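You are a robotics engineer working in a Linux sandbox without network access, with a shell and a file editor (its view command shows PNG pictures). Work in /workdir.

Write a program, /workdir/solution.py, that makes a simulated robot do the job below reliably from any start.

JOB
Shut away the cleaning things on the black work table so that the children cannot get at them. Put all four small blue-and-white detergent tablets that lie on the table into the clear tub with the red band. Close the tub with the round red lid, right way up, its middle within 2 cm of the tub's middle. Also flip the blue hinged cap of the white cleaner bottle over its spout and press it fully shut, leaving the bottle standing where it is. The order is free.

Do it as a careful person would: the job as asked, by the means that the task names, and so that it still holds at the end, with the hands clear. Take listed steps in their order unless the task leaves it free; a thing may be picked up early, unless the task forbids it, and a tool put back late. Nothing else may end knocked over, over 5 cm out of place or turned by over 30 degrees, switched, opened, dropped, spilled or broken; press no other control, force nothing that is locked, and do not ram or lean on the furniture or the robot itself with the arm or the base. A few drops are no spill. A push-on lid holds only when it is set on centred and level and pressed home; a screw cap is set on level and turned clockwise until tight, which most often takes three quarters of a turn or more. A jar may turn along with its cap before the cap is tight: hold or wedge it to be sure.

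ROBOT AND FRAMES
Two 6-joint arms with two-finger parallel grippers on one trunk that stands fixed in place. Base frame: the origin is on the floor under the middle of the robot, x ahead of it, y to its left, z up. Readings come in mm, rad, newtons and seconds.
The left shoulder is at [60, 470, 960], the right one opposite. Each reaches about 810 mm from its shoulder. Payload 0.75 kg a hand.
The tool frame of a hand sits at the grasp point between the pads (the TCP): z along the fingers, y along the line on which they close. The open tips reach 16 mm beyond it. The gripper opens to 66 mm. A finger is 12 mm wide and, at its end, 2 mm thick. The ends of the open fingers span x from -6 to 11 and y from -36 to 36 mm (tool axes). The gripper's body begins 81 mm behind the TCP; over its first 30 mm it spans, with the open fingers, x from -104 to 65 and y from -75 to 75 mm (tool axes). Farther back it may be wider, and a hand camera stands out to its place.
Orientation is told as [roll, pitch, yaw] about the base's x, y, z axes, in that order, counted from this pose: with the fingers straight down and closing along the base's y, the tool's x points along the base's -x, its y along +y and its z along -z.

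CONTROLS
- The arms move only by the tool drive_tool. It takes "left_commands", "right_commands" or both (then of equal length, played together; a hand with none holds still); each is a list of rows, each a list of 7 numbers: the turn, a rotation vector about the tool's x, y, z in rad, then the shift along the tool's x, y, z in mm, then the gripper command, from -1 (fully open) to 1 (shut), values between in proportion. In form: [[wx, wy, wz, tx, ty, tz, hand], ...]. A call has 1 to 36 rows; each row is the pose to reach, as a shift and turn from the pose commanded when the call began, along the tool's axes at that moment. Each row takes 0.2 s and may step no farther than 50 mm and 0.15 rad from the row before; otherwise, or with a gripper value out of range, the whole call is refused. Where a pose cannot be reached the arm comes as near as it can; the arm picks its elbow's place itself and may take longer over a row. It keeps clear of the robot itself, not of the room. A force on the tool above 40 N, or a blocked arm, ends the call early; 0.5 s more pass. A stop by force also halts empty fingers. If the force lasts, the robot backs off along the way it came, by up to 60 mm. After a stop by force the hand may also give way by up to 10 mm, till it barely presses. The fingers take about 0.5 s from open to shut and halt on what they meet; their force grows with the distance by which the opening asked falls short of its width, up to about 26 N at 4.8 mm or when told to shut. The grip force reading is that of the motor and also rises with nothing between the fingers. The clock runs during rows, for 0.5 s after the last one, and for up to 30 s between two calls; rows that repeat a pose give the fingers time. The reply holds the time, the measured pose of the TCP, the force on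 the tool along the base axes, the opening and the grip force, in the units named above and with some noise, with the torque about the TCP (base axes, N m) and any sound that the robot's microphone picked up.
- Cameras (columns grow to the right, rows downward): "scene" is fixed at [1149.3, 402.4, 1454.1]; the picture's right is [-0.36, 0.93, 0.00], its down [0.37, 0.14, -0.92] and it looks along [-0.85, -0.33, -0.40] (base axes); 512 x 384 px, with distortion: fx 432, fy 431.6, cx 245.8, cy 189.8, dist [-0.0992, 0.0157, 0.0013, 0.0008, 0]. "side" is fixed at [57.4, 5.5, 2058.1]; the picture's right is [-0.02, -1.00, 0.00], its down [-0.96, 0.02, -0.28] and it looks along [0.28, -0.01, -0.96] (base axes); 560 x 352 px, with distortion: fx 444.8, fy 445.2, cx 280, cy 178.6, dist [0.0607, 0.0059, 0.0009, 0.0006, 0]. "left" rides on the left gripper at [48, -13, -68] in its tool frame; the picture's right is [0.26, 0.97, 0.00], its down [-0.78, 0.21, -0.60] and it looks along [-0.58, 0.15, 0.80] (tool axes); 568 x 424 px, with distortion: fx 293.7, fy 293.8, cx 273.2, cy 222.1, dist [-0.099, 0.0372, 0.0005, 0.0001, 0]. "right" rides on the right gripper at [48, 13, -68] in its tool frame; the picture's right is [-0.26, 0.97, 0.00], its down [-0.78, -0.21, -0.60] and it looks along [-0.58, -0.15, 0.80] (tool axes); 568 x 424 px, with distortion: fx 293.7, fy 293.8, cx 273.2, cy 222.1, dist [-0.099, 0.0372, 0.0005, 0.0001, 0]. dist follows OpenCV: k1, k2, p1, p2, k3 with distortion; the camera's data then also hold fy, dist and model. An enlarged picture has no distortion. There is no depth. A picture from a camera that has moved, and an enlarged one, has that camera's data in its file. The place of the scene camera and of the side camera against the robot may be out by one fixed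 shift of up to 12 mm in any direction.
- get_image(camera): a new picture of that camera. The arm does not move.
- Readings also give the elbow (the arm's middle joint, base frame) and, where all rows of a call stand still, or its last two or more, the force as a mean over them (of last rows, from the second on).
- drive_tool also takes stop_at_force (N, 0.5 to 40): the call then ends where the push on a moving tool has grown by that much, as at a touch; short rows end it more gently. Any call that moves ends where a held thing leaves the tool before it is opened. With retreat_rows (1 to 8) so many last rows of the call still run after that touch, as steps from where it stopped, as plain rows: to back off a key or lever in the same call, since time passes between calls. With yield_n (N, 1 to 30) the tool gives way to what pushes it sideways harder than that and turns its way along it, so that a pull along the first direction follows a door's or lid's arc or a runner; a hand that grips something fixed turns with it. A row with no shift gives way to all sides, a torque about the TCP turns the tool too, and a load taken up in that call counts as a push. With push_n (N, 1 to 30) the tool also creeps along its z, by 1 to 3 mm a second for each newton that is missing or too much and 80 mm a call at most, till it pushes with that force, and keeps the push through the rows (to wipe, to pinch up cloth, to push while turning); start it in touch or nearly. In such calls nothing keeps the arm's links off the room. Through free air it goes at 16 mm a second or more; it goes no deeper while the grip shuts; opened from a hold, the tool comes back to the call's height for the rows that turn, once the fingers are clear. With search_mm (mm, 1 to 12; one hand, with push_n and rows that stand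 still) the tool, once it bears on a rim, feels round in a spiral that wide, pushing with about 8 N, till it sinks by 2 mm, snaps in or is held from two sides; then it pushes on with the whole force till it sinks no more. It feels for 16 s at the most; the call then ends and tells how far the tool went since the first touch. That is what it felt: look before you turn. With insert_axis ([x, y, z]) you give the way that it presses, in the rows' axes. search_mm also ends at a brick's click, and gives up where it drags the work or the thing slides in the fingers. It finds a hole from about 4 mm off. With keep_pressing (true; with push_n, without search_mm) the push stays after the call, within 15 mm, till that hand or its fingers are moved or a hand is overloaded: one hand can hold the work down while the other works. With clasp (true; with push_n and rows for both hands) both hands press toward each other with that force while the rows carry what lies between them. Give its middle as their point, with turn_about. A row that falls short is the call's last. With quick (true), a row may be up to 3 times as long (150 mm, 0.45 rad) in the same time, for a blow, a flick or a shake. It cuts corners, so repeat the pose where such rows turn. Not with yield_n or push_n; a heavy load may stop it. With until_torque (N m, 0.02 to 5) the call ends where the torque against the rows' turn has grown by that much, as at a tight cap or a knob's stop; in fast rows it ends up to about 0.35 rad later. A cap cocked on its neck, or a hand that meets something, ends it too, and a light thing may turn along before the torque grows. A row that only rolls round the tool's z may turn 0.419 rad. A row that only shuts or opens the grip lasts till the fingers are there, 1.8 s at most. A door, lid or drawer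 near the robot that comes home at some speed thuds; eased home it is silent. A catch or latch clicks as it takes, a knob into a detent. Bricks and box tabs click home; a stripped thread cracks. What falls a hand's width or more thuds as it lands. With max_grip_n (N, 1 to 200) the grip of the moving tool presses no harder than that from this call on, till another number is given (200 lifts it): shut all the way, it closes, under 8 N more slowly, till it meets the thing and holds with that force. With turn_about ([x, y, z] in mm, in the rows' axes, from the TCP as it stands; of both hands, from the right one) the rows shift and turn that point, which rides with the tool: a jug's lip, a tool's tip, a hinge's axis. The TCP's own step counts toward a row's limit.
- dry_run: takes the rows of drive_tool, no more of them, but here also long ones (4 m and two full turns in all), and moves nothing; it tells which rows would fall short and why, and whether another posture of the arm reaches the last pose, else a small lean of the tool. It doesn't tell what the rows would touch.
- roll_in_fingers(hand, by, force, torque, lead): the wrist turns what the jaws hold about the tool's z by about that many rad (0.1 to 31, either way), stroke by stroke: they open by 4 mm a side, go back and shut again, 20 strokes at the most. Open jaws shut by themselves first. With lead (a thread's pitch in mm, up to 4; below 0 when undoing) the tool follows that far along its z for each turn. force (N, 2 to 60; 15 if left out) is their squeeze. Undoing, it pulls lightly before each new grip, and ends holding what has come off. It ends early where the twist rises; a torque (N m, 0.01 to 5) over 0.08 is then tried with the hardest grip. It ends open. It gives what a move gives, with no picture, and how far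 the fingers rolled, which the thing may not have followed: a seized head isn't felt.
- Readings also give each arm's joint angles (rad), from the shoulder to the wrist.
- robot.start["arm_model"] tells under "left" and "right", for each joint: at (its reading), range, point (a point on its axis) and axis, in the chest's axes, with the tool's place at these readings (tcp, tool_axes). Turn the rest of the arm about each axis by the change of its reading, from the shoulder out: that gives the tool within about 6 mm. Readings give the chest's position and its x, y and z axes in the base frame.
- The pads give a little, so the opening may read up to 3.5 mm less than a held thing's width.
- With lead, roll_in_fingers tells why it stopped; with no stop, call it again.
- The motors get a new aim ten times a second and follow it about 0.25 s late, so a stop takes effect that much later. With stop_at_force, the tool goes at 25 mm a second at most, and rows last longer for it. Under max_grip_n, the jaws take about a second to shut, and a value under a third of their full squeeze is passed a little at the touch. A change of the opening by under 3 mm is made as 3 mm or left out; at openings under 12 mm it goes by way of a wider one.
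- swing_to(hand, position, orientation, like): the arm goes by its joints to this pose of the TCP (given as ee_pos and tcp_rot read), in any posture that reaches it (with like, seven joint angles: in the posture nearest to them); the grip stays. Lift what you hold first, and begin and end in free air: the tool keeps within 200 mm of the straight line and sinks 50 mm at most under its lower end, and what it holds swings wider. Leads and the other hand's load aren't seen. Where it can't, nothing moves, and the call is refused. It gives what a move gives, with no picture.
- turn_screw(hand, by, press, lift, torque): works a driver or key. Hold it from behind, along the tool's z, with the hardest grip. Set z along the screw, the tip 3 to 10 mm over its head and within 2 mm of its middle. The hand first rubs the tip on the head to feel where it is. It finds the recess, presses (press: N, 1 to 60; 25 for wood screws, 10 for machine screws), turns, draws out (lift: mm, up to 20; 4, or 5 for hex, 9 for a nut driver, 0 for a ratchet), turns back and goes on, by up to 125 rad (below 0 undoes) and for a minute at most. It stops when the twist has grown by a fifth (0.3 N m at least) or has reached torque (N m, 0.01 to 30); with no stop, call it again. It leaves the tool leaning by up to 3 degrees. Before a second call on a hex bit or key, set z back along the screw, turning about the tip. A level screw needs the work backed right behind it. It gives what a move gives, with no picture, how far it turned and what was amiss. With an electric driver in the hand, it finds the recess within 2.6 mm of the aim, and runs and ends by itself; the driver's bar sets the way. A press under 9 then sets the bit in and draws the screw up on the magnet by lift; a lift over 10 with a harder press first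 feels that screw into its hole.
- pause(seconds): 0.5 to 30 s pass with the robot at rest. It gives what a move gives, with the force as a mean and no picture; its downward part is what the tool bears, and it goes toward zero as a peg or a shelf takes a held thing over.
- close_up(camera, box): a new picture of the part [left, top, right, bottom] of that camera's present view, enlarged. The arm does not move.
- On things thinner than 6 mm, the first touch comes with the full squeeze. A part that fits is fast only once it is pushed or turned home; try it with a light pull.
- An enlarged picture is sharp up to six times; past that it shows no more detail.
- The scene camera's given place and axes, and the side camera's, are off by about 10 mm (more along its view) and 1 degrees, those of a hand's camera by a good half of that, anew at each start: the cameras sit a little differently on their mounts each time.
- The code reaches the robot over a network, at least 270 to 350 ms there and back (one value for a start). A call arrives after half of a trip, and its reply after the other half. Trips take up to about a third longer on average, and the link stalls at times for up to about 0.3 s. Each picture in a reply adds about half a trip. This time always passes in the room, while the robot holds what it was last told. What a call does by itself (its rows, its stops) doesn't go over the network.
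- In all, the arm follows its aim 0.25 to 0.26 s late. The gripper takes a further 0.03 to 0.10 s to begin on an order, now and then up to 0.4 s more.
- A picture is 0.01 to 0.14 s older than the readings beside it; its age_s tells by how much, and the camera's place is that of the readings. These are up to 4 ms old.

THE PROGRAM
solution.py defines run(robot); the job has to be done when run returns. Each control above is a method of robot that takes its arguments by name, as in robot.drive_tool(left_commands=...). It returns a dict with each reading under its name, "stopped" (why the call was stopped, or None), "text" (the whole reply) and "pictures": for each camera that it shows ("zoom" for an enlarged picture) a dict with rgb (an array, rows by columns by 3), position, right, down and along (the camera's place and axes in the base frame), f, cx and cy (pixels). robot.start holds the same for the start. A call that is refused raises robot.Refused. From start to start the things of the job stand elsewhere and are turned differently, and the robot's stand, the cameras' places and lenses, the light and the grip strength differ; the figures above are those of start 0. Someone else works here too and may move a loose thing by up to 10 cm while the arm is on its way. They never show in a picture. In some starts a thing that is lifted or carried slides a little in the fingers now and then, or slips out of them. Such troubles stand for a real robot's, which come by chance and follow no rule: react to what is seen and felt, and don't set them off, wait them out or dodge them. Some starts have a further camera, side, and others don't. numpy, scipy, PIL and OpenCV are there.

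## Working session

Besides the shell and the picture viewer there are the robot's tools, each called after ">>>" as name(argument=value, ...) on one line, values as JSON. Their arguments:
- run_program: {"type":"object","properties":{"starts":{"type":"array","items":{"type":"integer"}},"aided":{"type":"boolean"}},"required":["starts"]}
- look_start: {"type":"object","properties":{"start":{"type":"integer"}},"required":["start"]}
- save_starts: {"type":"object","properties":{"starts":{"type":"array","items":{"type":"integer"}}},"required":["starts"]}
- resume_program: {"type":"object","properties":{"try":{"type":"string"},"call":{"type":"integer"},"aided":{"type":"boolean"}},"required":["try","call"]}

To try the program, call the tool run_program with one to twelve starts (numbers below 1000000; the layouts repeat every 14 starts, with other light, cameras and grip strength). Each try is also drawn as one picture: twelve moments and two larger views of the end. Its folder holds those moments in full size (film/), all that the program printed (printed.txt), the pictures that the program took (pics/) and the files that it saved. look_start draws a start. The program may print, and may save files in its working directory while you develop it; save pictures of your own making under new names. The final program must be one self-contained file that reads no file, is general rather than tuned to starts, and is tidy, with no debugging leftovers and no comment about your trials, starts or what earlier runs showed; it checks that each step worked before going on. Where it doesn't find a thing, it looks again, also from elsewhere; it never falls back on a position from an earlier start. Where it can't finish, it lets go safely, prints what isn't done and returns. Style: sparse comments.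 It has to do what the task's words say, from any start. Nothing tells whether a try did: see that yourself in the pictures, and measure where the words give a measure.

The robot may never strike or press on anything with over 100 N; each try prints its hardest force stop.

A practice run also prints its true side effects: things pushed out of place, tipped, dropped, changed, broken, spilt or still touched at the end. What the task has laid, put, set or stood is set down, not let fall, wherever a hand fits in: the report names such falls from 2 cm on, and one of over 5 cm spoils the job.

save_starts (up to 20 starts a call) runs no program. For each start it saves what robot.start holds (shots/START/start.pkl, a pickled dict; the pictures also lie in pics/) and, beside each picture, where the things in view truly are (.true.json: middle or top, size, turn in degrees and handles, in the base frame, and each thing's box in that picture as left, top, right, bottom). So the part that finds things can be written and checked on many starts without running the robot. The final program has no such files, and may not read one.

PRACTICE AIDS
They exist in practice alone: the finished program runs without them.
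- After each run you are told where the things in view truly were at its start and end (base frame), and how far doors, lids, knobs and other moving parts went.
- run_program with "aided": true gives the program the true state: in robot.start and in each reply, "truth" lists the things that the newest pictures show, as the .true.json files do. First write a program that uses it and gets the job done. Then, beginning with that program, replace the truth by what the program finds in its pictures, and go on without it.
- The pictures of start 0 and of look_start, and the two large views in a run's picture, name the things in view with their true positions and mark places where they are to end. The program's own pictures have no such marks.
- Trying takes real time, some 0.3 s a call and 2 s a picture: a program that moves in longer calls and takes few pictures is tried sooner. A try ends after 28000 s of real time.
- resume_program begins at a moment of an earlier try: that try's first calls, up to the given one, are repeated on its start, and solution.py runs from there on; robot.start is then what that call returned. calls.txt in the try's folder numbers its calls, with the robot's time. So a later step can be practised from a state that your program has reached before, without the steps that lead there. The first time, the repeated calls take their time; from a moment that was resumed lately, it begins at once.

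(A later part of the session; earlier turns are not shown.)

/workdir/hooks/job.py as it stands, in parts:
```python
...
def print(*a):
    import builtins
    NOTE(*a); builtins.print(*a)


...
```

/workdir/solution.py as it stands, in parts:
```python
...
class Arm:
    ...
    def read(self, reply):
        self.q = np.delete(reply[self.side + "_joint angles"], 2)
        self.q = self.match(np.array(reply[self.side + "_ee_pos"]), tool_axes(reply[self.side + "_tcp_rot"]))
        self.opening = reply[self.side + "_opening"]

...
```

```bash
cd /workdir; ls runs/035_start63/film | tr '\n' ' '; echo; ls runs/035_start63/pics | grep png | tr '\n' ' ' | cut -c1-1500; echo; head -c 300 runs/035_start66/calls.txt; cat > t.py <<'EOF'
import glob,cv2,numpy as np
ims=[]
for r in sorted(glob.glob('runs/03[45]_*')):
    im=cv2.imread(r+'/film.png')[400:600,960:1280];im=cv2.resize(im[:,26:294],(320,240))
    cv2.putText(im,r[-2:],(270,230),0,0.9,(0,255,255),2);ims.append(im)
ims+=[ims[0]*0]*(16-len(ims))
cv2.imwrite('v.png',np.vstack([np.hstack(ims[k:k+4]) for k in range(0,16,4)]))
cv2.imwrite('v2.png',np.vstack([cv2.imread('runs/035_start%d/film.png'%s)[:600] for s in (63,66)]))
EOF
python3 t.py; cmp solution.py runs/035_start67/solution.py && cmp solution.py runs/034_start54/solution.py && echo same file
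```

```text
00_0s.png 01_28s.png 02_57s.png 03_78s.png 04_115s.png 05_150s.png 06_195s.png 07_243s.png 08_309s.png 09_375s.png 10_473s.png 11_563s.png 
000_left.png 000_right.png 000_scene.png 000_side.png 002_left.png 005_left.png 007_left.png 010_left.png 012_left.png 015_left.png 019_left.png 021_left.png 024_left.png 026_left.png 030_right.png 033_right.png 035_right.png 038_right.png 040_right.png 043_right.png 047_right.png 049_right.png 052_right.png 054_right.png 059_left.png 061_left.png 070_left.png 073_left.png 079_left.png 081_left.png 087_left.png 098_left.png 101_left.png 104_left.png 114_left.png 117_left.png 122_left.png 126_left.png 135_left.png 140_left.png 144_left.png 154_left.png 159_left.png 163_left.png 171_left.png 176_left.png 179_left.png 183_left.png 187_left.png 189_left.png 192_left.png 194_left.png 196_left.png 198_left.png 201_left.png 204_left.png 206_left.png 208_left.png 211_right.png 213_right.png 215_right.png 218_right.png 220_right.png 222_right.png 225_right.png 227_right.png 229_right.png 232_right.png 235_left.png 238_left.png 243_left.png 248_left.png 257_right.png 259_right.png 261_left.png 271_left.png 273_left.png 275_left.png 278_left.png 

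1 3.3 s drive_tool
2 3.7 s get_image
3 6.7 s drive_tool
4 7.1 s get_image
5 10.0 s drive_tool
6 10.3 s get_image
7 13.7 s drive_tool
8 14.0 s get_image
9 16.5 s drive_tool
10 16.8 s get_image
11 19.2 s drive_tool
12 19.5 s get_image
13 27.6 s drive_tool
14 28.7 s drive_tool
15 29.0 s get_image
16 32same file
```

View /workdir/v.png

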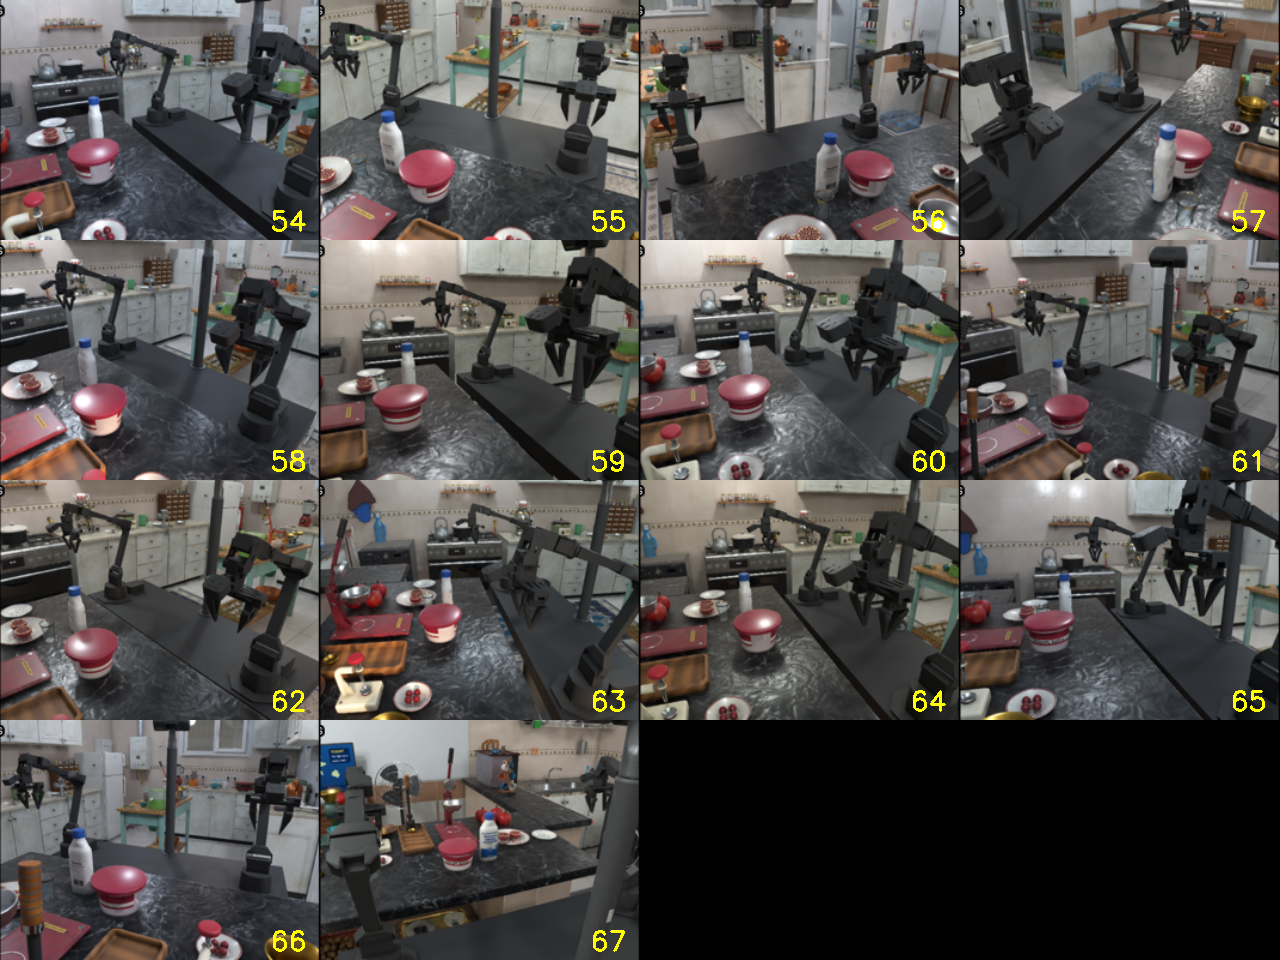

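View /workdir/v2.png

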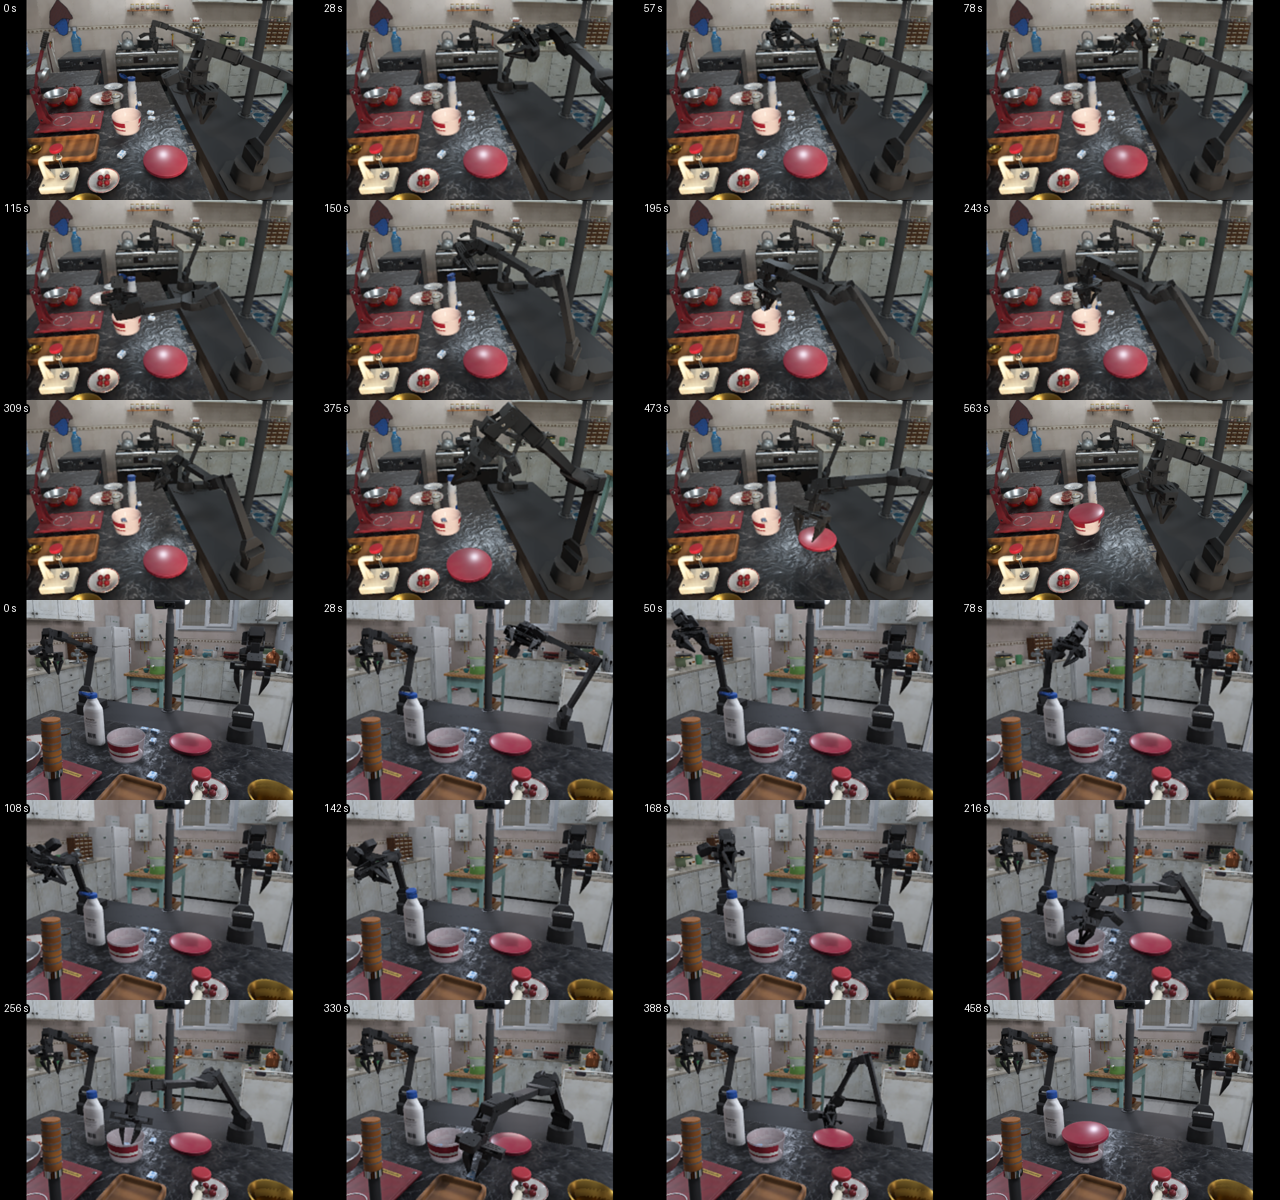

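```bash
cd /workdir && cmp solution.py solution_v3.py && echo "unchanged" && python3 -c "import ast;ast.parse(open('solution.py').read());print('parses')" && grep -nE "open\(|pickle|truth|np\.load|imread|imwrite" solution.py | head; ls -d runs/* | tail -16
```

```text
unchanged
parses
runs/032_start45
runs/033_start45
runs/034_start54
runs/034_start55
runs/034_start56
runs/034_start57
runs/034_start58
runs/034_start59
runs/034_start60
runs/035_start61
runs/035_start62
runs/035_start63
runs/035_start64
runs/035_start65
runs/035_start66
runs/035_start67
```

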